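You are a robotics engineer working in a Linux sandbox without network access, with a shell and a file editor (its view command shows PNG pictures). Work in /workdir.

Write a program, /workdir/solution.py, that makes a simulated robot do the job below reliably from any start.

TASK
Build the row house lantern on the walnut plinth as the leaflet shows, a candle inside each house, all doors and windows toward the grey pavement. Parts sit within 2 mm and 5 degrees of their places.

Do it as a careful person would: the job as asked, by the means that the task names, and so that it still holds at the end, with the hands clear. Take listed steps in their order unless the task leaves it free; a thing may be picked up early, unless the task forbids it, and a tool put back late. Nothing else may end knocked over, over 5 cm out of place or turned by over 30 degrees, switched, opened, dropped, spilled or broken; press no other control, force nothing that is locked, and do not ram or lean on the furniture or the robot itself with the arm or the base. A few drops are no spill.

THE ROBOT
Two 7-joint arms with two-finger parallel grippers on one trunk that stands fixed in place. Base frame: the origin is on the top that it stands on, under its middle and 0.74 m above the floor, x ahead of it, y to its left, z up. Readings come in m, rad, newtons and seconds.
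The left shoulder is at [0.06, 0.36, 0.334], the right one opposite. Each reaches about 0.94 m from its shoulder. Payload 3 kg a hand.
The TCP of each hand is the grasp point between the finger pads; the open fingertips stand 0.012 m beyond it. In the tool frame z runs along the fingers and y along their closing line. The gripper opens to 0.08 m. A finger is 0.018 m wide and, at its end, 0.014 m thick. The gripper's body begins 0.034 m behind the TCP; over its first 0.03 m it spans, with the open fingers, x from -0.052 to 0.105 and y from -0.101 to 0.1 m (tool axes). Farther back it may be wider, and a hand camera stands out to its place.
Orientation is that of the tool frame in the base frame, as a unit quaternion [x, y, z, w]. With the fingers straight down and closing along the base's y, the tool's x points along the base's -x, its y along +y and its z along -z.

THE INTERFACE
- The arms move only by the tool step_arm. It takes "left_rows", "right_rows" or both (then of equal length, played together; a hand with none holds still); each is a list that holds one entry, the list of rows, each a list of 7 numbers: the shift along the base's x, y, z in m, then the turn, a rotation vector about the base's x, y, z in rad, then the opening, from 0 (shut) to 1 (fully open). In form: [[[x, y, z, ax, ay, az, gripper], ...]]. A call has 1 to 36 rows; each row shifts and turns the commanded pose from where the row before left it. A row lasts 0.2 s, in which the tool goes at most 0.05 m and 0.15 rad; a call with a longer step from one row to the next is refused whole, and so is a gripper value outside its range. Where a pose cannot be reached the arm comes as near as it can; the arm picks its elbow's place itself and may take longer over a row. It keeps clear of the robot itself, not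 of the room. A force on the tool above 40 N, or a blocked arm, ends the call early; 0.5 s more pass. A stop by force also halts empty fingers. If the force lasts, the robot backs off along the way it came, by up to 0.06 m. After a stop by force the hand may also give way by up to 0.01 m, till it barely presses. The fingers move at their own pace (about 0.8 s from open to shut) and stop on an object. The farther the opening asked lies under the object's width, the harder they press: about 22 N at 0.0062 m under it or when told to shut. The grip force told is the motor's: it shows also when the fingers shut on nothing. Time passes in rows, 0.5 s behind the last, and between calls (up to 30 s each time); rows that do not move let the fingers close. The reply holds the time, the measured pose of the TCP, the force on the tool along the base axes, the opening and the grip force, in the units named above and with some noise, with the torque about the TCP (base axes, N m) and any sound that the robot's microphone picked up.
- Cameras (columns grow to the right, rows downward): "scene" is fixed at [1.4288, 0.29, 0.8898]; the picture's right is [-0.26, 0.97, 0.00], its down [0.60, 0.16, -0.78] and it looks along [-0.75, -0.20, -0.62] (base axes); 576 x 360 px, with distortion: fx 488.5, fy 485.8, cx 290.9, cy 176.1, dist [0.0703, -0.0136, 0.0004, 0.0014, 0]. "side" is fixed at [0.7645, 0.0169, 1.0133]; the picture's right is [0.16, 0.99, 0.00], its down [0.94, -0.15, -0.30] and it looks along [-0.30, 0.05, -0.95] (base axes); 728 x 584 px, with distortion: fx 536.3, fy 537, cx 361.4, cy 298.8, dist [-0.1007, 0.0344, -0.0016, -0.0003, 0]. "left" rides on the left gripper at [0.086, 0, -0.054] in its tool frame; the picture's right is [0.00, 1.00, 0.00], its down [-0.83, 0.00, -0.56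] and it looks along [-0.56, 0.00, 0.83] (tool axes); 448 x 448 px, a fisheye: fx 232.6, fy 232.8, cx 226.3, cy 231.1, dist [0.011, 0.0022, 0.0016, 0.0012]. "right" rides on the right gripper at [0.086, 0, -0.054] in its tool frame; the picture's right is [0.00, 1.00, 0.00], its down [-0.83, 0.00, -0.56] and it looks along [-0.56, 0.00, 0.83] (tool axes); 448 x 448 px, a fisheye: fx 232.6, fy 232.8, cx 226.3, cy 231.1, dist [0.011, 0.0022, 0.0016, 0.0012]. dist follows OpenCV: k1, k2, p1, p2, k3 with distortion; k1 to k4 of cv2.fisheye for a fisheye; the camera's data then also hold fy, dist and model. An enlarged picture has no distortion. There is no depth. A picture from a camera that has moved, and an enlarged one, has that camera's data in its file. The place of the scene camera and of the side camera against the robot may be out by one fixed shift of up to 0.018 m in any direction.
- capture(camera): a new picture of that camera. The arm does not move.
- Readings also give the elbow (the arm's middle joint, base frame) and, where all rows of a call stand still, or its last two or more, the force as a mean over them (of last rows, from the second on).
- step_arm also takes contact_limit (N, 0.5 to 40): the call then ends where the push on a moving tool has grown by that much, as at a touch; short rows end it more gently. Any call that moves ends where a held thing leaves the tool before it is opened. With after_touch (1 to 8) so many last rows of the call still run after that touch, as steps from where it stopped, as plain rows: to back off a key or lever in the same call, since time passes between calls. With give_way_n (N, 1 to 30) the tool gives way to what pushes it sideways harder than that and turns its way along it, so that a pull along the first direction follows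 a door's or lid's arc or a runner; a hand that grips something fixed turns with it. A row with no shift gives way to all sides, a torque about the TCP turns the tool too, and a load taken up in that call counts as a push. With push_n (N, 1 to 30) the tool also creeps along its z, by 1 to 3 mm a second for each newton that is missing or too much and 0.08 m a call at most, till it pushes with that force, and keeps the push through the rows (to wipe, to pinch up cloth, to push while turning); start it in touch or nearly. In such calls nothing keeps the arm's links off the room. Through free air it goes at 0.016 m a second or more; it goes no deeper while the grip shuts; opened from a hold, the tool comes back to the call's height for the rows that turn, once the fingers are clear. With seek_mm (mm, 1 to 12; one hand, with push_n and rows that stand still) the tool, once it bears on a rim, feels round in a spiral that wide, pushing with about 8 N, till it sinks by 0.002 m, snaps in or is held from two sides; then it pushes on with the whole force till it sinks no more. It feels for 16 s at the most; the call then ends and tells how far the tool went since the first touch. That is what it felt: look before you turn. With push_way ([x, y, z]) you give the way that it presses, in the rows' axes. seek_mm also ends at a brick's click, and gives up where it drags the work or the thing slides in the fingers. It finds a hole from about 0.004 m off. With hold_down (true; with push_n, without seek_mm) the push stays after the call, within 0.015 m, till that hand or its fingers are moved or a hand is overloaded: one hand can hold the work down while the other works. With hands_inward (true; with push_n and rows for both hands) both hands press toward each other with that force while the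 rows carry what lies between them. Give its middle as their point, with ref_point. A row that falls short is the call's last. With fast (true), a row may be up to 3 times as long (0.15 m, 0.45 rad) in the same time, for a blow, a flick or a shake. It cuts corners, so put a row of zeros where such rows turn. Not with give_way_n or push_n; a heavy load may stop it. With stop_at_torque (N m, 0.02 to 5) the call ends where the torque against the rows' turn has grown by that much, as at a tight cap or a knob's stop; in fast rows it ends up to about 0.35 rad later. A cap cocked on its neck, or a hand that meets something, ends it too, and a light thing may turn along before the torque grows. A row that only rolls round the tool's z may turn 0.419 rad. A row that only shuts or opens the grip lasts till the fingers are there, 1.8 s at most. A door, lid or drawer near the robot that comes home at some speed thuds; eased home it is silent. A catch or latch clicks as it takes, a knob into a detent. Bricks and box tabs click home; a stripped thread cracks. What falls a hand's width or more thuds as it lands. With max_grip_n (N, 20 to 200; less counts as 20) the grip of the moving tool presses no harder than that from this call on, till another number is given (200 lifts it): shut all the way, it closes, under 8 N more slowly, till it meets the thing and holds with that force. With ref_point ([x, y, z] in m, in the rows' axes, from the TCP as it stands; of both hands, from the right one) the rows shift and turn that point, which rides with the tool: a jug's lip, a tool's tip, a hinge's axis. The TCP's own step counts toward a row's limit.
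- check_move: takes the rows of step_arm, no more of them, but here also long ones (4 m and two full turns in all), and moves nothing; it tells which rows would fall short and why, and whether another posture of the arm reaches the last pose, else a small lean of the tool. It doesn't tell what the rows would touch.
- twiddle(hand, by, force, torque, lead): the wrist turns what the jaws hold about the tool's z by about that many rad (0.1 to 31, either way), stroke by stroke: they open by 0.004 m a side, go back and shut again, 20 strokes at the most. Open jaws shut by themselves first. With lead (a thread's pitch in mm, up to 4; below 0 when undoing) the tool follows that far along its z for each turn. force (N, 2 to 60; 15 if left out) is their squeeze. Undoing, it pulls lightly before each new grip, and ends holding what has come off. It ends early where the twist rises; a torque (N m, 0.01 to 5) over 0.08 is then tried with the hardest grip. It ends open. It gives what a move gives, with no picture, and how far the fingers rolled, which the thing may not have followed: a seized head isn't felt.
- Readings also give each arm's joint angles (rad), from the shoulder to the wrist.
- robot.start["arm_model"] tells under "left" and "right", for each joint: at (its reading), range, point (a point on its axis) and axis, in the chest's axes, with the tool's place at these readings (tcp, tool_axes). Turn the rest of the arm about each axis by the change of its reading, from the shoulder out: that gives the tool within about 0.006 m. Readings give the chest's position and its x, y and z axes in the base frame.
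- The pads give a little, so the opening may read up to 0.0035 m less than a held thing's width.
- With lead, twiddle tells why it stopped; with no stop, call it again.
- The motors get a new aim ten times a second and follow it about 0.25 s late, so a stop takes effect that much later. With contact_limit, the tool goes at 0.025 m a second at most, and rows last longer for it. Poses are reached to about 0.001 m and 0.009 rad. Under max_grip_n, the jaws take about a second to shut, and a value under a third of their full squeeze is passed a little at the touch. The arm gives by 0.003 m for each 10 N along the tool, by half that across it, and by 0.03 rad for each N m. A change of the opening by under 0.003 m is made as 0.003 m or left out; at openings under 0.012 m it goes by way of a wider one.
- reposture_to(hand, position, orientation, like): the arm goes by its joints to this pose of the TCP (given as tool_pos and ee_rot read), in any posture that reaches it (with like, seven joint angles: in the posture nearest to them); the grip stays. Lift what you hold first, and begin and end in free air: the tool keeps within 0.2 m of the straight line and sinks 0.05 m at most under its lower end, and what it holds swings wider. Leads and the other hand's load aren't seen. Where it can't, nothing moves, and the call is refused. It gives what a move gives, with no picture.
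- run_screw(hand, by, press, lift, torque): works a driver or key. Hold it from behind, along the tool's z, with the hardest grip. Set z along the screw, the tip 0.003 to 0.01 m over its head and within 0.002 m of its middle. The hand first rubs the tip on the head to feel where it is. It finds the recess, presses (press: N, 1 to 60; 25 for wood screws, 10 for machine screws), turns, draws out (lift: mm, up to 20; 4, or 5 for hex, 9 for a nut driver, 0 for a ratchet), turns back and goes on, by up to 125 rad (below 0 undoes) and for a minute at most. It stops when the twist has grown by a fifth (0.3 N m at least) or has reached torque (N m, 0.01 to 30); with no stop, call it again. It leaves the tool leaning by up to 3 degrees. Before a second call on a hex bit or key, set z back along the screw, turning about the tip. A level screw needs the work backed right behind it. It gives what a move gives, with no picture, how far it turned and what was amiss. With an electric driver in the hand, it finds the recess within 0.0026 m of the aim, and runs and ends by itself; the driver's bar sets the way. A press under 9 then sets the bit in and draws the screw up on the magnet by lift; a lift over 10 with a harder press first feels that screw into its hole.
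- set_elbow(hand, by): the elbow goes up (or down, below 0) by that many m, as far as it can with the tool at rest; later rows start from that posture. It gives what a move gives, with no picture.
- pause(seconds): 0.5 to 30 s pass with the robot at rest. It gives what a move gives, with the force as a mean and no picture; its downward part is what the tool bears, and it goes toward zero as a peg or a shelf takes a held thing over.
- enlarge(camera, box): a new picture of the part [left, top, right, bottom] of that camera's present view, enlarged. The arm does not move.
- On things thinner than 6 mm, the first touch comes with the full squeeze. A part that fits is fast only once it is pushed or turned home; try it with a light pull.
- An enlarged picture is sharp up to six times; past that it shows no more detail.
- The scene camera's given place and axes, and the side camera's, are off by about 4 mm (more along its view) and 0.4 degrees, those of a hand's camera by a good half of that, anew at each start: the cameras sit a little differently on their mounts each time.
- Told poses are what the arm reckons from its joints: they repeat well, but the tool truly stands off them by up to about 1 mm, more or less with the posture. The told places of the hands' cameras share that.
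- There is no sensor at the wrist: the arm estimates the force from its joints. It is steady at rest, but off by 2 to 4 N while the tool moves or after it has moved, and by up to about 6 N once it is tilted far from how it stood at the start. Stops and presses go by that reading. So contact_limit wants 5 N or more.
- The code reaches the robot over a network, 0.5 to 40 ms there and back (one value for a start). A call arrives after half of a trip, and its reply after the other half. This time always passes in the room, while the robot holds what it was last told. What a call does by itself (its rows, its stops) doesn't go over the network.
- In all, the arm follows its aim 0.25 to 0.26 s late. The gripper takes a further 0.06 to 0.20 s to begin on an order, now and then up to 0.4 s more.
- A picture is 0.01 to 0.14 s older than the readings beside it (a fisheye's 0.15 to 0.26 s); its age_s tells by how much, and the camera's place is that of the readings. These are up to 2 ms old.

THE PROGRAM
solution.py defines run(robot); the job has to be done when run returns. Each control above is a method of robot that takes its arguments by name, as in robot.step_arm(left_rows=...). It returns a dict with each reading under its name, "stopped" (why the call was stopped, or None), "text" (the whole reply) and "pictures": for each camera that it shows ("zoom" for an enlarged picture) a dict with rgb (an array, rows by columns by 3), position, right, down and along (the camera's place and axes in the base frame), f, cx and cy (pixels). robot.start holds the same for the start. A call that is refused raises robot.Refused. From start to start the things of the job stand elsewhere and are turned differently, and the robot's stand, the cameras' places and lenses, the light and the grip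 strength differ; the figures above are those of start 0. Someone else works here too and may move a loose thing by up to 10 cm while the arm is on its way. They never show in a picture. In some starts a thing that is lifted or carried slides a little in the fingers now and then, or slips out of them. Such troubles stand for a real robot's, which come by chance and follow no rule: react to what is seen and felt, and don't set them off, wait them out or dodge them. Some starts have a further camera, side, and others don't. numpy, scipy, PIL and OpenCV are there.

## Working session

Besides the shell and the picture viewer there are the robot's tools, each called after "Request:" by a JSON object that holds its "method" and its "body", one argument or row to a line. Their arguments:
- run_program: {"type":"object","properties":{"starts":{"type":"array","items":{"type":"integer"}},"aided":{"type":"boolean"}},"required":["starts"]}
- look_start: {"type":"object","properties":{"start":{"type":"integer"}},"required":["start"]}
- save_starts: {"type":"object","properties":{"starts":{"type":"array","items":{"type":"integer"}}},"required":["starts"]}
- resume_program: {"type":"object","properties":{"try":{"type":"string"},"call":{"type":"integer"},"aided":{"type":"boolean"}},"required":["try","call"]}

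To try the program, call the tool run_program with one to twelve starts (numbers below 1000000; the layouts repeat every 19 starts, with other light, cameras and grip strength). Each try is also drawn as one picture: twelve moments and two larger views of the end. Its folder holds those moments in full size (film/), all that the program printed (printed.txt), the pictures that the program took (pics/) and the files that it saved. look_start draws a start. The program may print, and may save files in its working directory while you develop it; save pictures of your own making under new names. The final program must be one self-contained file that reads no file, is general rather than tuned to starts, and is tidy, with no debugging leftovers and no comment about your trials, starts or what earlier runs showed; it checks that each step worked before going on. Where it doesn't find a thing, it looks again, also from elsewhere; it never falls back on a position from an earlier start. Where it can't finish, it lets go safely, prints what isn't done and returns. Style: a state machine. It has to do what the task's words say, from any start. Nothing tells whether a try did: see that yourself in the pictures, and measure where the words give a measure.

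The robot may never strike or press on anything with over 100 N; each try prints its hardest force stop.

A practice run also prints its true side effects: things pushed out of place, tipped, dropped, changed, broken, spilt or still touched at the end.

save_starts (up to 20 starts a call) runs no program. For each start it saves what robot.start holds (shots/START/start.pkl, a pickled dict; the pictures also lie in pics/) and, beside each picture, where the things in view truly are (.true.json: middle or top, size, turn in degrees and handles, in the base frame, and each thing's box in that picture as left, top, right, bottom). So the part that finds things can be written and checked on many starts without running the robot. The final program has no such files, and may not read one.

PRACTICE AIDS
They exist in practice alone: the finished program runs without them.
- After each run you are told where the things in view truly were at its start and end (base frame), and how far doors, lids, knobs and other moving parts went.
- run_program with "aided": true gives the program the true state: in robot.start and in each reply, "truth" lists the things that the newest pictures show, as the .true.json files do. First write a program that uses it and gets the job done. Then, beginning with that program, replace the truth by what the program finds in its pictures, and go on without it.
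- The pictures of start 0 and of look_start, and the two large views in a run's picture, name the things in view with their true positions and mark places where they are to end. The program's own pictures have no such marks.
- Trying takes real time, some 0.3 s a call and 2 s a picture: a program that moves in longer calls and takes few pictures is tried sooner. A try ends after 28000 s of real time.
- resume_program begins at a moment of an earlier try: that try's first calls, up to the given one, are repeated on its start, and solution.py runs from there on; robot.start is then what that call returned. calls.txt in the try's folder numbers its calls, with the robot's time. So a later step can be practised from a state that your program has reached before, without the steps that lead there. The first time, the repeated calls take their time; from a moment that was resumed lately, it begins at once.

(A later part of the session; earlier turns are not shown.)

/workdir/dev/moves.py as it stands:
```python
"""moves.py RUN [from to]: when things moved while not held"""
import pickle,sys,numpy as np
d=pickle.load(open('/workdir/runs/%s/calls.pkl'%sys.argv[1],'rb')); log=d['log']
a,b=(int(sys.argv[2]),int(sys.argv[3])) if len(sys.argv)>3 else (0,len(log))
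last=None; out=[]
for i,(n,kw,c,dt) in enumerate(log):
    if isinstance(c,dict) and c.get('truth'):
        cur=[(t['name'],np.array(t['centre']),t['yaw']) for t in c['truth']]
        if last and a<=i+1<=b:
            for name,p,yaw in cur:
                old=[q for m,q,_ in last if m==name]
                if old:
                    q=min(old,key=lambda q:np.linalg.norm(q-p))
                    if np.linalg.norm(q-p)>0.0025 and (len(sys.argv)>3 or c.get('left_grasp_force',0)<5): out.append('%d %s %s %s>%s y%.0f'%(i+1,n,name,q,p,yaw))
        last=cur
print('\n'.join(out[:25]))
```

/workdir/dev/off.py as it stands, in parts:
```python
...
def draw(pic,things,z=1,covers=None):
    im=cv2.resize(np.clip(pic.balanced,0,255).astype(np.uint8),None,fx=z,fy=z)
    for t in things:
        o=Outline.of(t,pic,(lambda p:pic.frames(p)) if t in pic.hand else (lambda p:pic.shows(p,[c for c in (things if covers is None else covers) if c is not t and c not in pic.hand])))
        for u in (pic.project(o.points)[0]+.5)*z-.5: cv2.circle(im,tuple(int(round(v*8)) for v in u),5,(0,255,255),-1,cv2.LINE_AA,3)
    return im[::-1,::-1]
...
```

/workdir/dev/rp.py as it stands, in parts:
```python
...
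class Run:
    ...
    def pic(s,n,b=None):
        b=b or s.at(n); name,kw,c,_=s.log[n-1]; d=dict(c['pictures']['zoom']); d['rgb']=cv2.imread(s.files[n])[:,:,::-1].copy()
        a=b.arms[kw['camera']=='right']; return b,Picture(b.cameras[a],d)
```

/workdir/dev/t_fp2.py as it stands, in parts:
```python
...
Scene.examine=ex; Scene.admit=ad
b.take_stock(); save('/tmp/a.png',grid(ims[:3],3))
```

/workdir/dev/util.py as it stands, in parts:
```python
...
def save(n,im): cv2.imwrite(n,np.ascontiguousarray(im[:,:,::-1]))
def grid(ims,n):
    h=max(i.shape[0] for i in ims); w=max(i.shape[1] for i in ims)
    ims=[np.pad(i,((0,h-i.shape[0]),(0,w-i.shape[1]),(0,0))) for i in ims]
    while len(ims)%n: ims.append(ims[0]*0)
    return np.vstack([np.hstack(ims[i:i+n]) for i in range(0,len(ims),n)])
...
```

Request:
{"method": "run_program", "body": {
  "starts": [53,38,40,43,45,47,49],
  "aided": true
}}

```text
start 53: the program ran to its end; ended at 2320 s after 1812 calls; force stops 0; side effects: none; picture: runs/024_start53/film.png
truly, at the start (base frame, m): walnut plinth middle [0.412, -0.005, 0.013], turned -76.0 degrees; battery candle middle [0.486, 0.245, 0.021], turned 43.0 degrees; red ground floor piece middle [0.247, -0.219, 0.029], turned 45.0 degrees; red upper floor piece middle [0.306, -0.161, 0.026], turned 44.0 degrees; gable roof piece middle [0.599, 0.132, 0.023], turned 46.0 degrees; battery candle middle [0.653, 0.269, 0.021], turned -169.0 degrees; teal ground floor piece middle [0.153, -0.222, 0.029], turned 46.0 degrees; teal upper floor piece middle [0.193, -0.047, 0.026], turned 42.0 degrees; teal upper floor piece middle [0.134, -0.106, 0.026], turned 47.0 degrees; flat roof piece middle [0.25, -0.104, 0.017], turned 44.0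 degrees; chimney pot middle [0.653, 0.186, 0.016], turned 88.0 degrees; battery candle middle [0.716, 0.222, 0.021], turned -46.0 degrees; yellow ground floor piece middle [0.191, -0.163, 0.029], turned 45.0 degrees; yellow upper floor piece middle [0.542, 0.189, 0.026], turned 47.0 degrees; mansard roof piece middle [0.076, -0.165, 0.023], turned 45.0 degrees; chimney pot middle [0.479, 0.338, 0.007], turned 43.0 degrees
truly, at the end (base frame, m): walnut plinth middle [0.413, -0.005, 0.013], turned -76.0 degrees; battery candle middle [0.404, 0.052, 0.032], turned 8.0 degrees; red ground floor piece middle [0.404, 0.053, 0.04], turned -76.0 degrees; red upper floor piece middle [0.403, 0.053, 0.079], turned -77.0 degrees; gable roof piece middle [0.599, 0.132, 0.023], turned 46.0 degrees; battery candle middle [0.418, -0.004, 0.032], turned 155.0 degrees; teal ground floor piece middle [0.418, -0.004, 0.04], turned -76.0 degrees; teal upper floor piece middle [0.417, -0.004, 0.115], turned 105.0 degrees; teal upper floor piece middle [0.418, -0.004, 0.079], turned -76.0 degrees; flat roof piece middle [0.248, -0.105, 0.017], turned 41.0 degrees; chimney pot middle [0.653, 0.186, 0.016], turned 88.0 degrees; battery candle middle [0.431, -0.061, 0.032], turned 135.0 degrees; yellow ground floor piece middle [0.431, -0.06, 0.04], turned -76.0 degrees; yellow upper floor piece middle [0.431, -0.06, 0.079], turned -76.0 degrees; mansard roof piece middle [0.076, -0.165, 0.023], turned 45.0 degrees; chimney pot middle [0.479, 0.338, 0.007], turned 43.0 degrees
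@76 candle 2: INJECTED drop tilt 0 at [0.49 0.24 0.11]
@305 teal ground floor 3: INJECTED drop tilt 0 at [ 0.22 -0.18  0.12]
@383 teal ground floor 3: a part is set aside
@543 teal upper floor 4: INJECTED drop tilt 0 at [ 0.28 -0.06  0.13]
@742 teal upper floor 5: the part has gone
@802 teal upper floor 5: the part has gone
@905 teal upper floor 5: the part has gone
@974 teal upper floor 5: the part has gone
@1076 teal upper floor 5: the part has gone
@1145 teal upper floor 5: the part has gone
@1248 teal upper floor 5: the part has gone
@1317 teal upper floor 5: the part has gone
@1434 teal upper floor 5: it does not go down
@1442 teal upper floor 5: the arm fell short
@1444 teal upper floor 5: there is no way to carry it
@1444 teal upper floor 5: there is no way to carry it
@1444 teal upper floor 5: there is no way to carry it
@1564 teal upper floor 4: it is not in its place
@1620 teal ground floor 3: it is not in its place
@1674 candle 2: it is 21.4 mm and 2.1 degrees off
@1674 candle 2: there is no way to grip it
@1723 candle 2: it is 21.5 mm and 2.1 degrees off
@1723 candle 2: there is no way to grip it
@1772 candle 2: it is 21.4 mm and 2.1 degrees off
@1772 candle 2: there is no way to grip it
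Not done: the candle of panel 2, the teal ground floor of panel 3, the teal upper floor of panel 4, the teal upper floor of panel 5, the gable roof of panel 6, the mansard roof of panel 6, the flat roof of panel 6, the chimney pot of panel 7, the chimney pot of panel 7, the tree of panel 8, the tree of panel 8
SUM calls 1812 t 2320 real 3452 maxcpu 122 rss 409 worst 0.9 -0.0 red upper floor

start 38: the program ran to its end; ended at 1899 s after 1575 calls; force stops 0; side effects: none; picture: runs/024_start38/film.png
truly, at the start (base frame, m): walnut plinth middle [0.474, -0.014, 0.013], turned 170.0 degrees; battery candle middle [0.521, 0.21, 0.021], turned 43.0 degrees; red ground floor piece middle [0.288, -0.226, 0.029], turned 53.0 degrees; red upper floor piece middle [0.337, -0.16, 0.026], turned 52.0 degrees; gable roof piece middle [0.634, 0.097, 0.023], turned 46.0 degrees; battery candle middle [0.488, 0.301, 0.016], turned -175.0 degrees; teal ground floor piece middle [0.174, -0.245, 0.029], turned 51.0 degrees; teal upper floor piece middle [0.209, -0.064, 0.026], turned 50.0 degrees; teal upper floor piece middle [0.16, -0.13, 0.026], turned 55.0 degrees; flat roof piece middle [0.273, -0.112, 0.017], turned 52.0 degrees; chimney pot middle [0.572, 0.218, 0.016], turned -72.0 degrees; battery candle middle [0.717, 0.259, 0.021], turned 103.0 degrees; yellow ground floor piece middle [0.224, -0.178, 0.029], turned 53.0 degrees; yellow upper floor piece middle [0.578, 0.153, 0.026], turned 47.0 degrees; mansard roof piece middle [0.11, -0.197, 0.023], turned 53.0 degrees; chimney pot middle [0.782, 0.168, 0.011], turned -162.0 degrees
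truly, at the end (base frame, m): walnut plinth middle [0.474, -0.014, 0.013], turned 170.0 degrees; battery candle middle [0.531, -0.029, 0.032], turned 31.0 degrees; red ground floor piece middle [0.426, -0.167, 0.029], turned 97.0 degrees; red upper floor piece middle [0.337, -0.16, 0.026], turned 52.0 degrees; gable roof piece middle [0.634, 0.097, 0.023], turned 46.0 degrees; battery candle middle [0.473, -0.02, 0.032], turned 149.0 degrees; teal ground floor piece middle [0.474, -0.019, 0.04], turned 170.0 degrees; teal upper floor piece middle [0.473, -0.019, 0.079], turned 170.0 degrees; teal upper floor piece middle [0.473, -0.019, 0.115], turned 171.0 degrees; flat roof piece middle [0.473, -0.019, 0.142], turned 170.0 degrees; chimney pot middle [0.421, -0.022, 0.132], turned -85.0 degrees; battery candle middle [0.416, -0.009, 0.032], turned 32.0 degrees; yellow ground floor piece middle [0.416, -0.01, 0.04], turned 170.0 degrees; yellow upper floor piece middle [0.416, -0.01, 0.079], turned 170.0 degrees; mansard roof piece middle [0.416, -0.009, 0.112], turned 170.0 degrees; chimney pot middle [0.46, -0.027, 0.155], turned 79.0 degrees
@76 candle 2: INJECTED drop tilt 0 at [0.52 0.21 0.09]
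@247 red ground floor 3: INJECTED drop tilt 0 at [ 0.41 -0.17  0.12]
@335 red ground floor 3: the part has gone
@398 red ground floor 3: it is another part
@461 yellow ground floor 3: it does not go down
@492 red ground floor 3: it is another part
@496 red ground floor 3: the part has gone
@580 red ground floor 3: the part has gone
@643 red ground floor 3: the part has gone
@727 red ground floor 3: the part has gone
@788 red ground floor 3: the part has gone
@872 red ground floor 3: the part has gone
@1075 mansard roof 6: stopped in row 5 (left hand): the held thing left the tool; the commanded pose is now the measured one
@1366 tree 8: INJECTED drop tilt 0 at [0.61 0.12 0.13]
@1425 tree 8: there is no room above the part
@1485 tree 8: a part is set aside
Not done: the red ground floor of panel 3, the red upper floor of panel 4, the gable roof of panel 6
SUM calls 1575 t 1899 real 2457 maxcpu 17 rss 456 worst 0.9 0.2 teal upper floor

start 40: the program ran to its end; ended at 2384 s after 1799 calls; force stops 0; side effects: none; picture: runs/024_start40/film.png
truly, at the start (base frame, m): walnut plinth middle [0.444, 0.037, 0.013], turned -11.0 degrees; battery candle middle [0.507, 0.247, 0.021], turned 47.0 degrees; red ground floor piece middle [0.274, -0.308, 0.024], turned -21.0 degrees; red upper floor piece middle [0.306, -0.161, 0.026], turned 44.0 degrees; gable roof piece middle [0.626, 0.14, 0.023], turned 49.0 degrees; battery candle middle [0.521, 0.406, 0.016], turned -77.0 degrees; teal ground floor piece middle [0.132, -0.221, 0.029], turned 42.0 degrees; teal upper floor piece middle [0.193, -0.047, 0.026], turned 42.0 degrees; teal upper floor piece middle [0.134, -0.106, 0.026], turned 47.0 degrees; flat roof piece middle [0.25, -0.104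, 0.017], turned 44.0 degrees; chimney pot middle [0.563, 0.273, 0.016], turned 162.0 degrees; battery candle middle [0.606, 0.367, 0.021], turned -158.0 degrees; yellow ground floor piece middle [0.211, -0.245, 0.029], turned -136.0 degrees; yellow upper floor piece middle [0.566, 0.193, 0.026], turned 50.0 degrees; mansard roof piece middle [0.076, -0.165, 0.023], turned 45.0 degrees; chimney pot middle [0.659, 0.281, 0.016], turned 49.0 degrees
truly, at the end (base frame, m): walnut plinth middle [0.444, 0.038, 0.013], turned -11.0 degrees; battery candle middle [0.388, 0.053, 0.032], turned 10.0 degrees; red ground floor piece middle [0.388, 0.054, 0.04], turned -11.0 degrees; red upper floor piece middle [0.387, 0.054, 0.079], turned -11.0 degrees; gable roof piece middle [0.388, 0.054, 0.112], turned -11.0 degrees; battery candle middle [0.502, 0.032, 0.032], turned -113.0 degrees; teal ground floor piece middle [0.445, 0.043, 0.04], turned -10.0 degrees; teal upper floor piece middle [0.445, 0.043, 0.079], turned -11.0 degrees; teal upper floor piece middle [0.444, 0.043, 0.115], turned -11.0 degrees; flat roof piece middle [0.448, -0.009, 0.023], turned 173.0 degrees; chimney pot middle [0.497, 0.044, 0.132], turned 105.0 degrees; battery candle middle [0.445, 0.043, 0.032], turned 178.0 degrees; yellow ground floor piece middle [0.502, 0.032, 0.04], turned -11.0 degrees; yellow upper floor piece middle [0.503, 0.031, 0.079], turned -11.0 degrees; mansard roof piece middle [0.503, 0.031, 0.112], turned -11.0 degrees; chimney pot middle [0.659, 0.281, 0.016], turned 49.0 degrees
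@271 yellow ground floor 3: INJECTED drop tilt 0 at [ 0.24 -0.23  0.12]
@478 yellow upper floor 4: INJECTED drop tilt 55 at [0.57 0.2  0.16]
@562 yellow upper floor 4: a part is set aside
@757 flat roof 6: INJECTED drop tilt 55 at [ 0.3  -0.06  0.16]
@847 flat roof 6: the part has gone
@966 flat roof 6: the part has gone
@1084 flat roof 6: the part has gone
@1185 flat roof 6: the plinth is not where it was
@1286 flat roof 6: the plinth is not where it was
@1322 flat roof 6: the plinth is not where it was
@1358 flat roof 6: the plinth is not where it was
@1416 flat roof 6: the part has gone
@1501 flat roof 6: the part has gone
@1573 chimney pot 7: INJECTED drop tilt 55 at [0.55 0.22 0.16]
Not done: the flat roof of panel 6, the chimney pot of panel 7
SUM calls 1799 t 2384 real 3405 maxcpu 37 rss 446 worst 0.9 0.2 red upper floor

start 43: the program ran to its end; ended at 1633 s after 1338 calls; force stops 0; side effects: none; picture: runs/024_start43/film.png
truly, at the start (base frame, m): walnut plinth middle [0.436, -0.001, 0.013], turned -66.0 degrees; battery candle middle [0.486, 0.245, 0.021], turned 43.0 degrees; red ground floor piece middle [0.252, -0.206, 0.029], turned 49.0 degrees; red upper floor piece middle [0.307, -0.143, 0.026], turned 48.0 degrees; gable roof piece middle [0.599, 0.132, 0.023], turned 46.0 degrees; battery candle middle [0.571, 0.266, 0.021], turned -129.0 degrees; teal ground floor piece middle [0.137, -0.215, 0.029], turned 46.0 degrees; teal upper floor piece middle [0.187, -0.038, 0.026], turned 46.0 degrees; teal upper floor piece middle [0.132, -0.1, 0.026], turned 51.0 degrees; flat roof piece middle [0.247, -0.091, 0.017], turned 47.0 degrees; chimney pot middle [0.506, 0.286, 0.016], turned -75.0 degrees; battery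 candle middle [0.77, 0.205, 0.016], turned -39.0 degrees; yellow ground floor piece middle [0.283, -0.281, 0.024], turned 49.0 degrees; yellow upper floor piece middle [0.542, 0.189, 0.026], turned 47.0 degrees; mansard roof piece middle [0.077, -0.162, 0.023], turned 49.0 degrees; chimney pot middle [0.553, 0.389, 0.011], turned 45.0 degrees
truly, at the end (base frame, m): walnut plinth middle [0.437, -0.001, 0.013], turned -66.0 degrees; battery candle middle [0.418, 0.055, 0.032], turned 8.0 degrees; red ground floor piece middle [0.418, 0.055, 0.04], turned -66.0 degrees; red upper floor piece middle [0.418, 0.054, 0.079], turned -66.0 degrees; gable roof piece middle [0.419, 0.054, 0.112], turned -66.0 degrees; battery candle middle [0.465, -0.052, 0.032], turned -165.0 degrees; teal ground floor piece middle [0.442, 0.001, 0.04], turned -66.0 degrees; teal upper floor piece middle [0.441, 0.001, 0.079], turned -66.0 degrees; teal upper floor piece middle [0.441, 0.0, 0.115], turned -66.0 degrees; flat roof piece middle [0.442, 0.0, 0.142], turned -66.0 degrees; chimney pot middle [0.473, -0.039, 0.132], turned -121.0 degrees; battery candle middle [0.441, 0.001, 0.032], turned -63.0 degrees; yellow ground floor piece middle [0.465, -0.051, 0.04], turned -66.0 degrees; yellow upper floor piece middle [0.465, -0.052, 0.079], turned -66.0 degrees; mansard roof piece middle [0.466, -0.052, 0.112], turned -66.0 degrees; chimney pot middle [0.456, -0.007, 0.155], turned 80.0 degrees
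@117 candle 2: the fingers do not hold it
@121 candle 2: the part has gone
@314 teal ground floor 3: INJECTED drop tilt 0 at [ 0.17 -0.2   0.12]
@599 teal upper floor 5: INJECTED drop tilt 55 at [ 0.21 -0.1   0.16]
@677 teal upper floor 5: a part is set aside
@703 teal upper floor 5: a part is set aside
@781 gable roof 6: INJECTED drop tilt 55 at [0.55 0.09 0.2 ]
@937 flat roof 6: INJECTED drop tilt 0 at [ 0.25 -0.09  0.1 ]
@1054 flat roof 6: it is 1.4 mm and 0.1 degrees off
@1222 tree 8: it does not go down
The lantern is built.
SUM calls 1338 t 1633 real 2119 maxcpu 16 rss 442 worst 1.5 0.1 tree

start 45: the program ran to its end; ended at 2769 s after 2226 calls; force stops 0; side effects: none; picture: runs/024_start45/film.png
truly, at the start (base frame, m): walnut plinth middle [0.447, -0.04, 0.013], turned 150.0 degrees; battery candle middle [0.521, 0.21, 0.021], turned 43.0 degrees; red ground floor piece middle [0.283, -0.255, 0.029], turned 45.0 degrees; red upper floor piece middle [0.341, -0.196, 0.026], turned 44.0 degrees; gable roof piece middle [0.634, 0.097, 0.023], turned 46.0 degrees; battery candle middle [0.709, 0.063, 0.016], turned -48.0 degrees; teal ground floor piece middle [0.21, -0.286, 0.029], turned -148.0 degrees; teal upper floor piece middle [0.228, -0.083, 0.026], turned 42.0 degrees; teal upper floor piece middle [0.17, -0.141, 0.026], turned 47.0 degrees; flat roof piece middle [0.285, -0.139, 0.017], turned 44.0 degrees; chimney pot middle [0.773, 0.141, 0.011], turned -98.0 degrees; battery candle middle [0.53, 0.345, 0.016], turned -179.0 degrees; yellow ground floor piece middle [0.226, -0.198, 0.029], turned 45.0 degrees; yellow upper floor piece middle [0.578, 0.153, 0.026], turned 47.0 degrees; mansard roof piece middle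 [0.111, -0.2, 0.023], turned 45.0 degrees; chimney pot middle [0.687, 0.216, 0.016], turned -118.0 degrees
truly, at the end (base frame, m): walnut plinth middle [0.448, -0.04, 0.013], turned 150.0 degrees; battery candle middle [0.445, -0.045, 0.032], turned -4.0 degrees; red ground floor piece middle [0.496, -0.074, 0.04], turned 151.0 degrees; red upper floor piece middle [0.496, -0.074, 0.079], turned 150.0 degrees; gable roof piece middle [0.496, -0.074, 0.112], turned 149.0 degrees; battery candle middle [0.496, -0.074, 0.032], turned -73.0 degrees; teal ground floor piece middle [0.445, -0.045, 0.04], turned 149.0 degrees; teal upper floor piece middle [0.446, -0.045, 0.079], turned 149.0 degrees; teal upper floor piece middle [0.446, -0.045, 0.115], turned 149.0 degrees; flat roof piece middle [0.445, -0.045, 0.142], turned 149.0 degrees; chimney pot middle [0.43, -0.048, 0.155], turned 82.0 degrees; battery candle middle [0.394, -0.017, 0.032], turned 138.0 degrees; yellow ground floor piece middle [0.395, -0.016, 0.04], turned 150.0 degrees; yellow upper floor piece middle [0.396, -0.016, 0.079], turned 149.0 degrees; mansard roof piece middle [0.396, -0.016, 0.112], turned 149.0 degrees; chimney pot middle [0.397, -0.03, 0.132], turned -158.0 degrees
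@241 teal ground floor 3: INJECTED drop tilt 55 at [ 0.28 -0.23  0.15]
@318 teal ground floor 3: a part is set aside
@467 teal upper floor 4: INJECTED drop tilt 55 at [ 0.25 -0.08  0.18]
@576 teal upper floor 4: it does not go down
@585 teal upper floor 4: it does not go down
@679 teal upper floor 5: INJECTED drop tilt 55 at [ 0.29 -0.13  0.17]
@743 teal upper floor 5: the part has gone
@838 teal upper floor 5: it is another part
@852 teal upper floor 5: the part has gone
@911 teal upper floor 5: the part has gone
@999 teal upper floor 5: the part has gone
@1060 teal upper floor 5: the part has gone
@1162 teal upper floor 5: the part has gone
@1226 teal upper floor 5: it is another part
@1255 teal upper floor 5: it does not go down
@1355 mansard roof 6: INJECTED drop tilt 0 at [ 0.22 -0.11  0.14]
@1605 tree 8: stopped in row 4 (left hand): the held thing left the tool; the commanded pose is now the measured one
@1688 tree 8: a part is set aside
@1744 tree 8: stopped in row 31 (left hand): the arm was blocked (hand on something outside); the commanded pose is now the measured one
@1756 tree 8: a part is set aside
@1777 tree 8: there is no way down
@1789 tree 8: it does not go down
@1806 tree 8: it is 4.6 mm and 0.0 degrees off
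@1833 tree 8: it is not in its place
@1946 chimney pot 7: it is 1.7 mm and 0.0 degrees off
@1995 tree 8: no such part is to be seen
@2043 tree 8: no such part is to be seen
@2091 tree 8: no such part is to be seen
@2140 tree 8: no such part is to be seen
Not done: the tree of panel 8
SUM calls 2226 t 2770 real 3593 maxcpu 37 rss 470 worst 1.6 0.1 mansard roof

start 47: the program ran to its end; ended at 1485 s after 1170 calls; force stops 0; side effects: none; picture: runs/024_start47/film.png
truly, at the start (base frame, m): walnut plinth middle [0.404, -0.089, 0.013], turned 136.0 degrees; battery candle middle [0.521, 0.21, 0.021], turned 43.0 degrees; red ground floor piece middle [0.165, -0.252, 0.029], turned 34.0 degrees; red upper floor piece middle [0.342, -0.196, 0.026], turned 44.0 degrees; gable roof piece middle [0.634, 0.097, 0.023], turned 46.0 degrees; battery candle middle [0.523, 0.334, 0.016], turned 42.0 degrees; teal ground floor piece middle [0.219, -0.313, 0.029], turned 70.0 degrees; teal upper floor piece middle [0.228, -0.083, 0.026], turned 42.0 degrees; teal upper floor piece middle [0.17, -0.141, 0.026], turned 47.0 degrees; flat roof piece middle [0.285, -0.139, 0.017], turned 44.0 degrees; chimney pot middle [0.665, 0.139, 0.016], turned 79.0 degrees; battery candle middle [0.68, 0.284, 0.021], turned 135.0 degrees; yellow ground floor piece middle [0.226, -0.198, 0.029], turned 45.0 degrees; yellow upper floor piece middle [0.578, 0.153, 0.026], turned 47.0 degrees; mansard roof piece middle [0.111, -0.2, 0.023], turned 45.0 degrees; chimney pot middle [0.702, 0.224, 0.016], turned -50.0 degrees
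truly, at the end (base frame, m): walnut plinth middle [0.404, -0.089, 0.013], turned 135.0 degrees; battery candle middle [0.442, -0.133, 0.032], turned 18.0 degrees; red ground floor piece middle [0.442, -0.133, 0.04], turned 135.0 degrees; red upper floor piece middle [0.442, -0.134, 0.079], turned 135.0 degrees; gable roof piece middle [0.442, -0.134, 0.112], turned 135.0 degrees; battery candle middle [0.4, -0.093, 0.032], turned 7.0 degrees; teal ground floor piece middle [0.401, -0.092, 0.04], turned 135.0 degrees; teal upper floor piece middle [0.4, -0.092, 0.079], turned 135.0 degrees; teal upper floor piece middle [0.4, -0.092, 0.115], turned 135.0 degrees; flat roof piece middle [0.4, -0.092, 0.142], turned 135.0 degrees; chimney pot middle [0.356, -0.065, 0.132], turned -49.0 degrees; battery candle middle [0.359, -0.052, 0.032], turned 75.0 degrees; yellow ground floor piece middle [0.359, -0.052, 0.04], turned 135.0 degrees; yellow upper floor piece middle [0.359, -0.051, 0.079], turned 135.0 degrees; mansard roof piece middle [0.359, -0.051, 0.112], turned 135.0 degrees; chimney pot middle [0.385, -0.091, 0.155], turned -37.0 degrees
@76 candle 2: INJECTED drop tilt 0 at [0.52 0.2  0.11]
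@263 red ground floor 3: stopped in row 6 (left hand): the held thing left the tool; the commanded pose is now the measured one
@341 red ground floor 3: a part is set aside
@821 chimney pot 7: INJECTED drop tilt 0 at [0.5  0.03 0.15]
@991 tree 8: INJECTED drop tilt 0 at [ 0.67 -0.02  0.19]
The lantern is built.
SUM calls 1170 t 1485 real 1938 maxcpu 37 rss 463 worst 1.0 -0.2 tree

start 49: the program ran to its end; ended at 1774 s after 1346 calls; force stops 0; side effects: rh red broken; picture: runs/024_start49/film.png
truly, at the start (base frame, m): walnut plinth middle [0.427, -0.023, 0.013], turned 103.0 degrees; battery candle middle [0.486, 0.245, 0.021], turned 43.0 degrees; red ground floor piece middle [0.179, -0.265, 0.029], turned 180.0 degrees; red upper floor piece middle [0.292, -0.161, 0.026], turned 41.0 degrees; gable roof piece middle [0.599, 0.132, 0.023], turned 46.0 degrees; battery candle middle [0.627, 0.209, 0.021], turned -90.0 degrees; teal ground floor piece middle [0.116, -0.213, 0.029], turned 40.0 degrees; teal upper floor piece middle [0.185, -0.043, 0.026], turned 39.0 degrees; teal upper floor piece middle [0.123, -0.098, 0.026], turned 44.0 degrees; flat roof piece middle [0.239, -0.102, 0.017], turned 41.0 degrees; chimney pot middle [0.636, 0.334, 0.016], turned -115.0 degrees; battery candle middle [0.658, 0.29, 0.021], turned -56.0 degrees; yellow ground floor piece middle [0.177, -0.158, 0.029], turned 42.0 degrees; yellow upper floor piece middle [0.542, 0.189, 0.026], turned 47.0 degrees; mansard roof piece middle [0.062, -0.154, 0.023], turned 42.0 degrees; chimney pot middle [0.47, 0.347, 0.011], turned -159.0 degrees
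truly, at the end (base frame, m): walnut plinth middle [0.427, -0.023, 0.013], turned 103.0 degrees; battery candle middle [0.435, -0.081, 0.032], turned 8.0 degrees; red ground floor piece middle [-6.23, 3.305, -60.75], turned -61.0 degrees; red upper floor piece middle [0.292, -0.161, 0.026], turned 42.0 degrees; gable roof piece middle [0.599, 0.132, 0.023], turned 46.0 degrees; battery candle middle [0.423, -0.025, 0.032], turned -126.0 degrees; teal ground floor piece middle [0.423, -0.025, 0.04], turned 103.0 degrees; teal upper floor piece middle [0.422, -0.025, 0.079], turned 103.0 degrees; teal upper floor piece middle [0.422, -0.025, 0.115], turned 103.0 degrees; flat roof piece middle [0.421, -0.025, 0.142], turned 104.0 degrees; chimney pot middle [0.636, 0.334, 0.016], turned -115.0 degrees; battery candle middle [0.46, 0.085, 0.012], turned -22.0 degrees; yellow ground floor piece middle [0.177, -0.158, 0.029], turned 42.0 degrees; yellow upper floor piece middle [0.542, 0.189, 0.026], turned 47.0 degrees; mansard roof piece middle [0.062, -0.154, 0.023], turned 42.0 degrees; chimney pot middle [0.409, -0.015, 0.155], turned 165.0 degrees
@144 candle 2: INJECTED drop tilt 0 at [0.52 0.15 0.11]
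@201 candle 2: there is no way to grip it
@256 candle 2: there is no way to grip it
@308 candle 2: there is no way to grip it
@362 candle 2: there is no way to grip it
@425 candle 2: there is no way to grip it
@477 candle 2: there is no way to grip it
@531 candle 2: there is no way to grip it
@590 candle 2: there is no way to grip it
@643 candle 2: there is no way to grip it
@721 red ground floor 3: INJECTED drop tilt 55 at [ 0.35 -0.16  0.15]
@843 red ground floor 3: it is another part
@847 red ground floor 3: it is another part
@892 red ground floor 3: it is another part
@896 red ground floor 3: it is another part
@900 red ground floor 3: it is another part
@904 red ground floor 3: it is another part
@908 red ground floor 3: it is another part
@912 red ground floor 3: it is another part
@916 red ground floor 3: it is another part
@1039 teal upper floor 5: it is 1.1 mm and 0.1 degrees off
@1226 tree 8: it does not go down
@1236 tree 8: it does not go down
Not done: the candle of panel 2, the red ground floor of panel 3, the yellow ground floor of panel 3, the red upper floor of panel 4, the yellow upper floor of panel 4, the gable roof of panel 6, the mansard roof of panel 6, the chimney pot of panel 7
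SUM calls 1346 t 1774 real 3355 maxcpu 159 rss 422 worst 0.9 0.2 flat roof
```

```bash
cd /workdir/runs; grep -A14 -m1 "teal upper floor of panel 4: INJ" 024_start53/debug.txt | grep -v "^    [0-9]\|gauge" | cut -c1-150; echo ...; grep -B5 "panel 5: the part has gone" 024_start53/debug.txt | grep -v "^    [0-9]\|gauge" | head -24 | cut -c1-150; python3 ../dev/moves.py 024_start53 538 546 | cut -c1-150;  python3 ../dev/moves.py 024_start53 | cut -c1-150 | head
```

```text
Setback with the teal upper floor of panel 4: INJECTED drop tilt 0 at [ 0.28 -0.06  0.13]
survey>TAKE_STOCK n579 t677 real883 cpu1 20 things
take_stock>SURVEY n579 t677 real956 cpu30 20 things
survey>TAKE_STOCK n612 t730 real1001 cpu1 20 things
take_stock>MEASURE n612 t730 real1004 cpu3 21 things
choose>INSPECT n628 t750 real1023 cpu0 == the teal upper floor of panel 4
    examine@632 teal upper floor 1 e0.82 p0.69 s1137 lead 77 lean 0 err 0.5 0.2 y-0.1
plan>APPROACH n634 t757 real1033 cpu1 left final=True az-133 tilt60 gap64 at [-0.027  0.     0.019]
    refit@639 teal upper floor e0.85 p0.63 s890 moved [-0.8 -0.4  0.6] err -0.3 -0.2 y0.1
    feel 0.5 force [2.1 0.  0.3]
grasp>TRANSPORT n644 t779 real1050 cpu0 gap 52.1
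    held@649 e0.79 p0.58 s861 moved [-0.7  0.  -0.1] turn 0.1 err -0.5 0.4 y-0.1
    build@650 True err -0.7 0.3 y-0.3
...
choose>INSPECT n729 t877 real1170 cpu0 == the teal upper floor of panel 5
    examine@733 teal upper floor 1 e0.46 p0.64 s1038 lead 11 lean 0 err -0.6 6.3 y-10.0
    examine@733 teal upper floor 6 e0.46 p0.64 s1038 lead 11 lean 0 err -0.6 6.3 y-10.0
plan>APPROACH n738 t896 real1191 cpu3 left final=True az-151 tilt0 gap64 at [0.   0.   0.03]
    refit@742 teal upper floor e0.28 p0.55 s818 moved [ 1.1 -1.9  0. ] err 0.5 4.4 y-9.8
Setback with the teal upper floor of panel 5: the part has gone
--
choose>INSPECT n792 t958 real1283 cpu0 == the teal upper floor of panel 5
    examine@796 teal upper floor 1 e0.47 p0.61 s1024 lead 2 lean 0 err 0.3 6.9 y-9.9
    examine@796 teal upper floor 6 e0.47 p0.61 s1024 lead 2 lean 0 err 0.3 6.9 y-9.9
plan>APPROACH n798 t964 real1295 cpu0 left final=True az-151 tilt0 gap64 at [0.   0.   0.03]
    refit@802 teal upper floor e0.25 p0.54 s819 moved [ 1.9 -1.   0. ] err 2.2 5.9 y-9.8
Setback with the teal upper floor of panel 5: the part has gone
--
    examine@896 teal upper floor 1 e0.47 p0.56 s942 lead 12 lean 0 err -0.5 6.5 y169.6
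    examine@896 teal upper floor 6 e0.47 p0.56 s942 lead 12 lean 0 err -0.5 6.5 y169.6
inspect>PLAN n896 t1082 real1453 cpu6 
plan>APPROACH n898 t1082 real1457 cpu1 left final=True az29 tilt-0 gap64 at [ 0.019 -0.     0.03 ]
    refit@905 teal upper floor e0.25 p0.39 s892 moved [ 1.  -3.1 -0.1] err 0.5 3.4 y170.0
Setback with the teal upper floor of panel 5: the part has gone
--
    examine@965 teal upper floor 1 e0.51 p0.58 s944 lead 18 lean 0 err -2.2 5.1 y170.4
    examine@965 teal upper floor 6 e0.51 p0.58 s944 lead 18 lean 0 err -2.2 5.1 y170.4
inspect>PLAN n965 t1168 real1552 cpu6 
541 step_arm teal upper floor piece [ 0.193 -0.047  0.026]>[ 0.281 -0.059  0.118] y-5
542 step_arm teal upper floor piece [ 0.281 -0.059  0.118]>[ 0.303 -0.074  0.028] y39
75 step_arm battery candle [0.485 0.245 0.101]>[0.486 0.245 0.021] y44
304 step_arm teal ground floor piece [ 0.218 -0.184  0.108]>[ 0.232 -0.226  0.031] y55
542 step_arm teal upper floor piece [ 0.281 -0.059  0.118]>[ 0.303 -0.074  0.028] y39
1446 step_arm teal upper floor piece [0.415 0.007 0.132]>[ 0.417 -0.004  0.115] y105
```

```bash
cd /workdir/dev; cat off.py | head -26; cat > vw.py <<'EOF'
"""vw.py RUN:CALL ... : zoom pictures with the model that the program had after that state"""
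from rp import *
ims=[]; runs={}
for a in sys.argv[1:]:
    name,n=a.split(':'); r=runs.setdefault(name,None) or Run(name); runs[name]=r; n=min(r.files,key=lambda k:abs(k-int(n)))
    b,p=r.pic(n); im=np.ascontiguousarray(draw(p,b.scene.things)); cv2.putText(im,'%s:%d'%(name[-2:],n),(4,16),0,.6,(255,255,255),2); ims.append(im)
save('/tmp/a.png',grid(ims,3 if len(ims)!=4 and len(ims)<7 else 4))
EOF
```

```text
"""offline: rebuild Picture objects from a log.pkl"""
from util import *
import sys,time
_loadsample=None
for f in sorted(glob.glob('/workdir/dev/src/p[0-7]*.py')): exec(compile(open(f).read(),f,'exec'))
KINDS={'walnut plinth':PLINTH,'battery candle':CANDLE,'chimney pot':CHIMNEY,'gable roof piece':GABLE,'flat roof piece':FLAT,'mansard roof piece':MANSARD,'model tree':TREE}
for c in COLOURS: KINDS[c+' ground floor piece']=GROUND[c]; KINDS[c+' upper floor piece']=UPPER[c]
def from_truth(t):
    k=KINDS[t['name']]; c=np.array(t['centre']); yaw=t['yaw']*DEG
    z=0.005 if c[2]-k.shape.half[2]>0.0025 else 0
    return Thing(k.shape,pose((c[0],c[1],z),turn(Z*yaw)),k)
def load(path):
    d=pickle.load(open(path,'rb'))
    class R: start=d['start']
    arm=Arm(R,'left'); cam=Camera(arm); pics={}
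    for z in d['log']:
        arm.tool,arm.gap=z['tool'],z['gap']; pics.setdefault(z['tag'],[]).append(Picture(cam,z))
    pts=square(0.3,30)+(0.42,0.05,0); cam.balance(pics['wide'],pts)
    return cam,pics,d['truth']
def draw(pic,things,z=1,covers=None):
    im=cv2.resize(np.clip(pic.balanced,0,255).astype(np.uint8),None,fx=z,fy=z)
    for t in things:
        o=Outline.of(t,pic,(lambda p:pic.frames(p)) if t in pic.hand else (lambda p:pic.shows(p,[c for c in (things if covers is None else covers) if c is not t and c not in pic.hand])))
        for u in (pic.project(o.points)[0]+.5)*z-.5: cv2.circle(im,tuple(int(round(v*8)) for v in u),5,(0,255,255),-1,cv2.LINE_AA,3)
    return im[::-1,::-1]
LOGS=sorted(glob.glob('/workdir/runs/00[89]*/log.pkl'))
```

```bash
cd /workdir/dev; cat > vw.py <<'EOF'
"""vw.py [-r] RUN:CALL ... : zoom pictures, raw (-r) or with the model that the program had"""
from rp import *
ims=[]; runs={}; raw='-r' in sys.argv
for a in [a for a in sys.argv[1:] if a!='-r']:
    name,n=a.split(':'); r=runs.get(name) or Run(name); runs[name]=r; n=min(r.files,key=lambda k:abs(k-int(n)))
    b,p=r.pic(n); im=np.ascontiguousarray(draw(p,[] if raw else b.scene.things)); im=cv2.resize(im,(340,340),interpolation=cv2.INTER_AREA); cv2.putText(im,'%s:%d'%(name[-2:],n),(4,16),0,.6,(255,255,255),2); ims.append(im)
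save('/tmp/a.png',grid(ims,4))
EOF
cd ../runs; for s in 38 40 45 49; do echo $s; grep -B4 "has gone\|another part" 024_start$s/debug.txt | grep "examine\|refit" | awk '!s[$1]++' | head -5 | cut -c1-120; done; cd ../dev; python3 vw.py -r 024_start53:733 024_start53:742 024_start38:335 024_start38:398 024_start40:847 024_start40:966 024_start45:743 024_start45:838 024_start49:201 024_start49:843 024_start49:847 024_start38:492
```

```text
38
    examine@335 red ground floor 1 e0.52 p0.22 s870 lead 0 lean 0 err 1.7 2.6 y-90.3
    examine@394 red ground floor 1 e0.51 p0.53 s917 lead 12 lean 0 err 1.9 -0.2 y-0.2
    examine@398 red upper floor 1 e0.50 p0.31 s1060 lead 6 lean 0 err 0.6 -1.8 y1.6
    examine@492 red upper floor 1 e0.83 p0.63 s1060 lead 61 lean 0 err 0.6 0.1 y0.4
    examine@496 red ground floor 1 e0.50 p0.21 s870 lead 1 lean 0 err 2.4 -2.5 y-88.4
40
    examine@847 flat roof 1 e0.37 p0.51 s405 lead 15 lean 0 err 0.1 -1.8 y179.7
    examine@966 flat roof 1 e0.34 p0.52 s407 lead 14 lean 0 err 1.6 -2.9 y177.0
    examine@1084 flat roof 1 e0.38 p0.57 s524 lead 11 lean 0 err 0.0 -2.9 y180.0
    examine@1412 flat roof 1 e0.34 p0.53 s402 lead 5 lean 0 err 0.9 4.1 y179.7
    examine@1416 flat roof 1 e0.31 p0.70 s327 lead 23 lean 0 err -1.0 6.1 y-10.2
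45
    examine@739 teal ground floor 1 e0.44 p0.67 s899 lead 1 lean 0 err 0.4 -3.2 y-5.3
    examine@743 teal ground floor 1 e0.57 p0.24 s848 lead 35 lean 0 err -3.5 -6.1 y-5.2
    examine@834 teal upper floor 1 e0.41 p0.62 s857 lead 7 lean 0 err -1.7 -5.1 y-90.0
    examine@838 teal ground floor 1 e0.60 p0.42 s906 lead 9 lean 0 err -2.5 -5.6 y178.0
    examine@846 teal upper floor 1 e0.44 p0.61 s1037 lead 14 lean 0 err -1.5 -0.2 y3.1
49
    examine@843 red upper floor 1 e0.86 p0.63 s1080 lead 76 lean 0 err 0.7 -0.7 y-0.4
    examine@847 red upper floor 1 e0.85 p0.59 s1081 lead 76 lean 0 err 0.4 -0.9 y-0.4
    examine@892 red upper floor 1 e0.85 p0.59 s1081 lead 73 lean 0 err 0.9 -0.7 y-0.4
    examine@896 red upper floor 1 e0.85 p0.58 s1080 lead 75 lean 0 err 0.8 -0.6 y-0.4
    examine@900 red upper floor 1 e0.86 p0.65 s1080 lead 80 lean 0 err 0.5 -0.9 y-0.4
```

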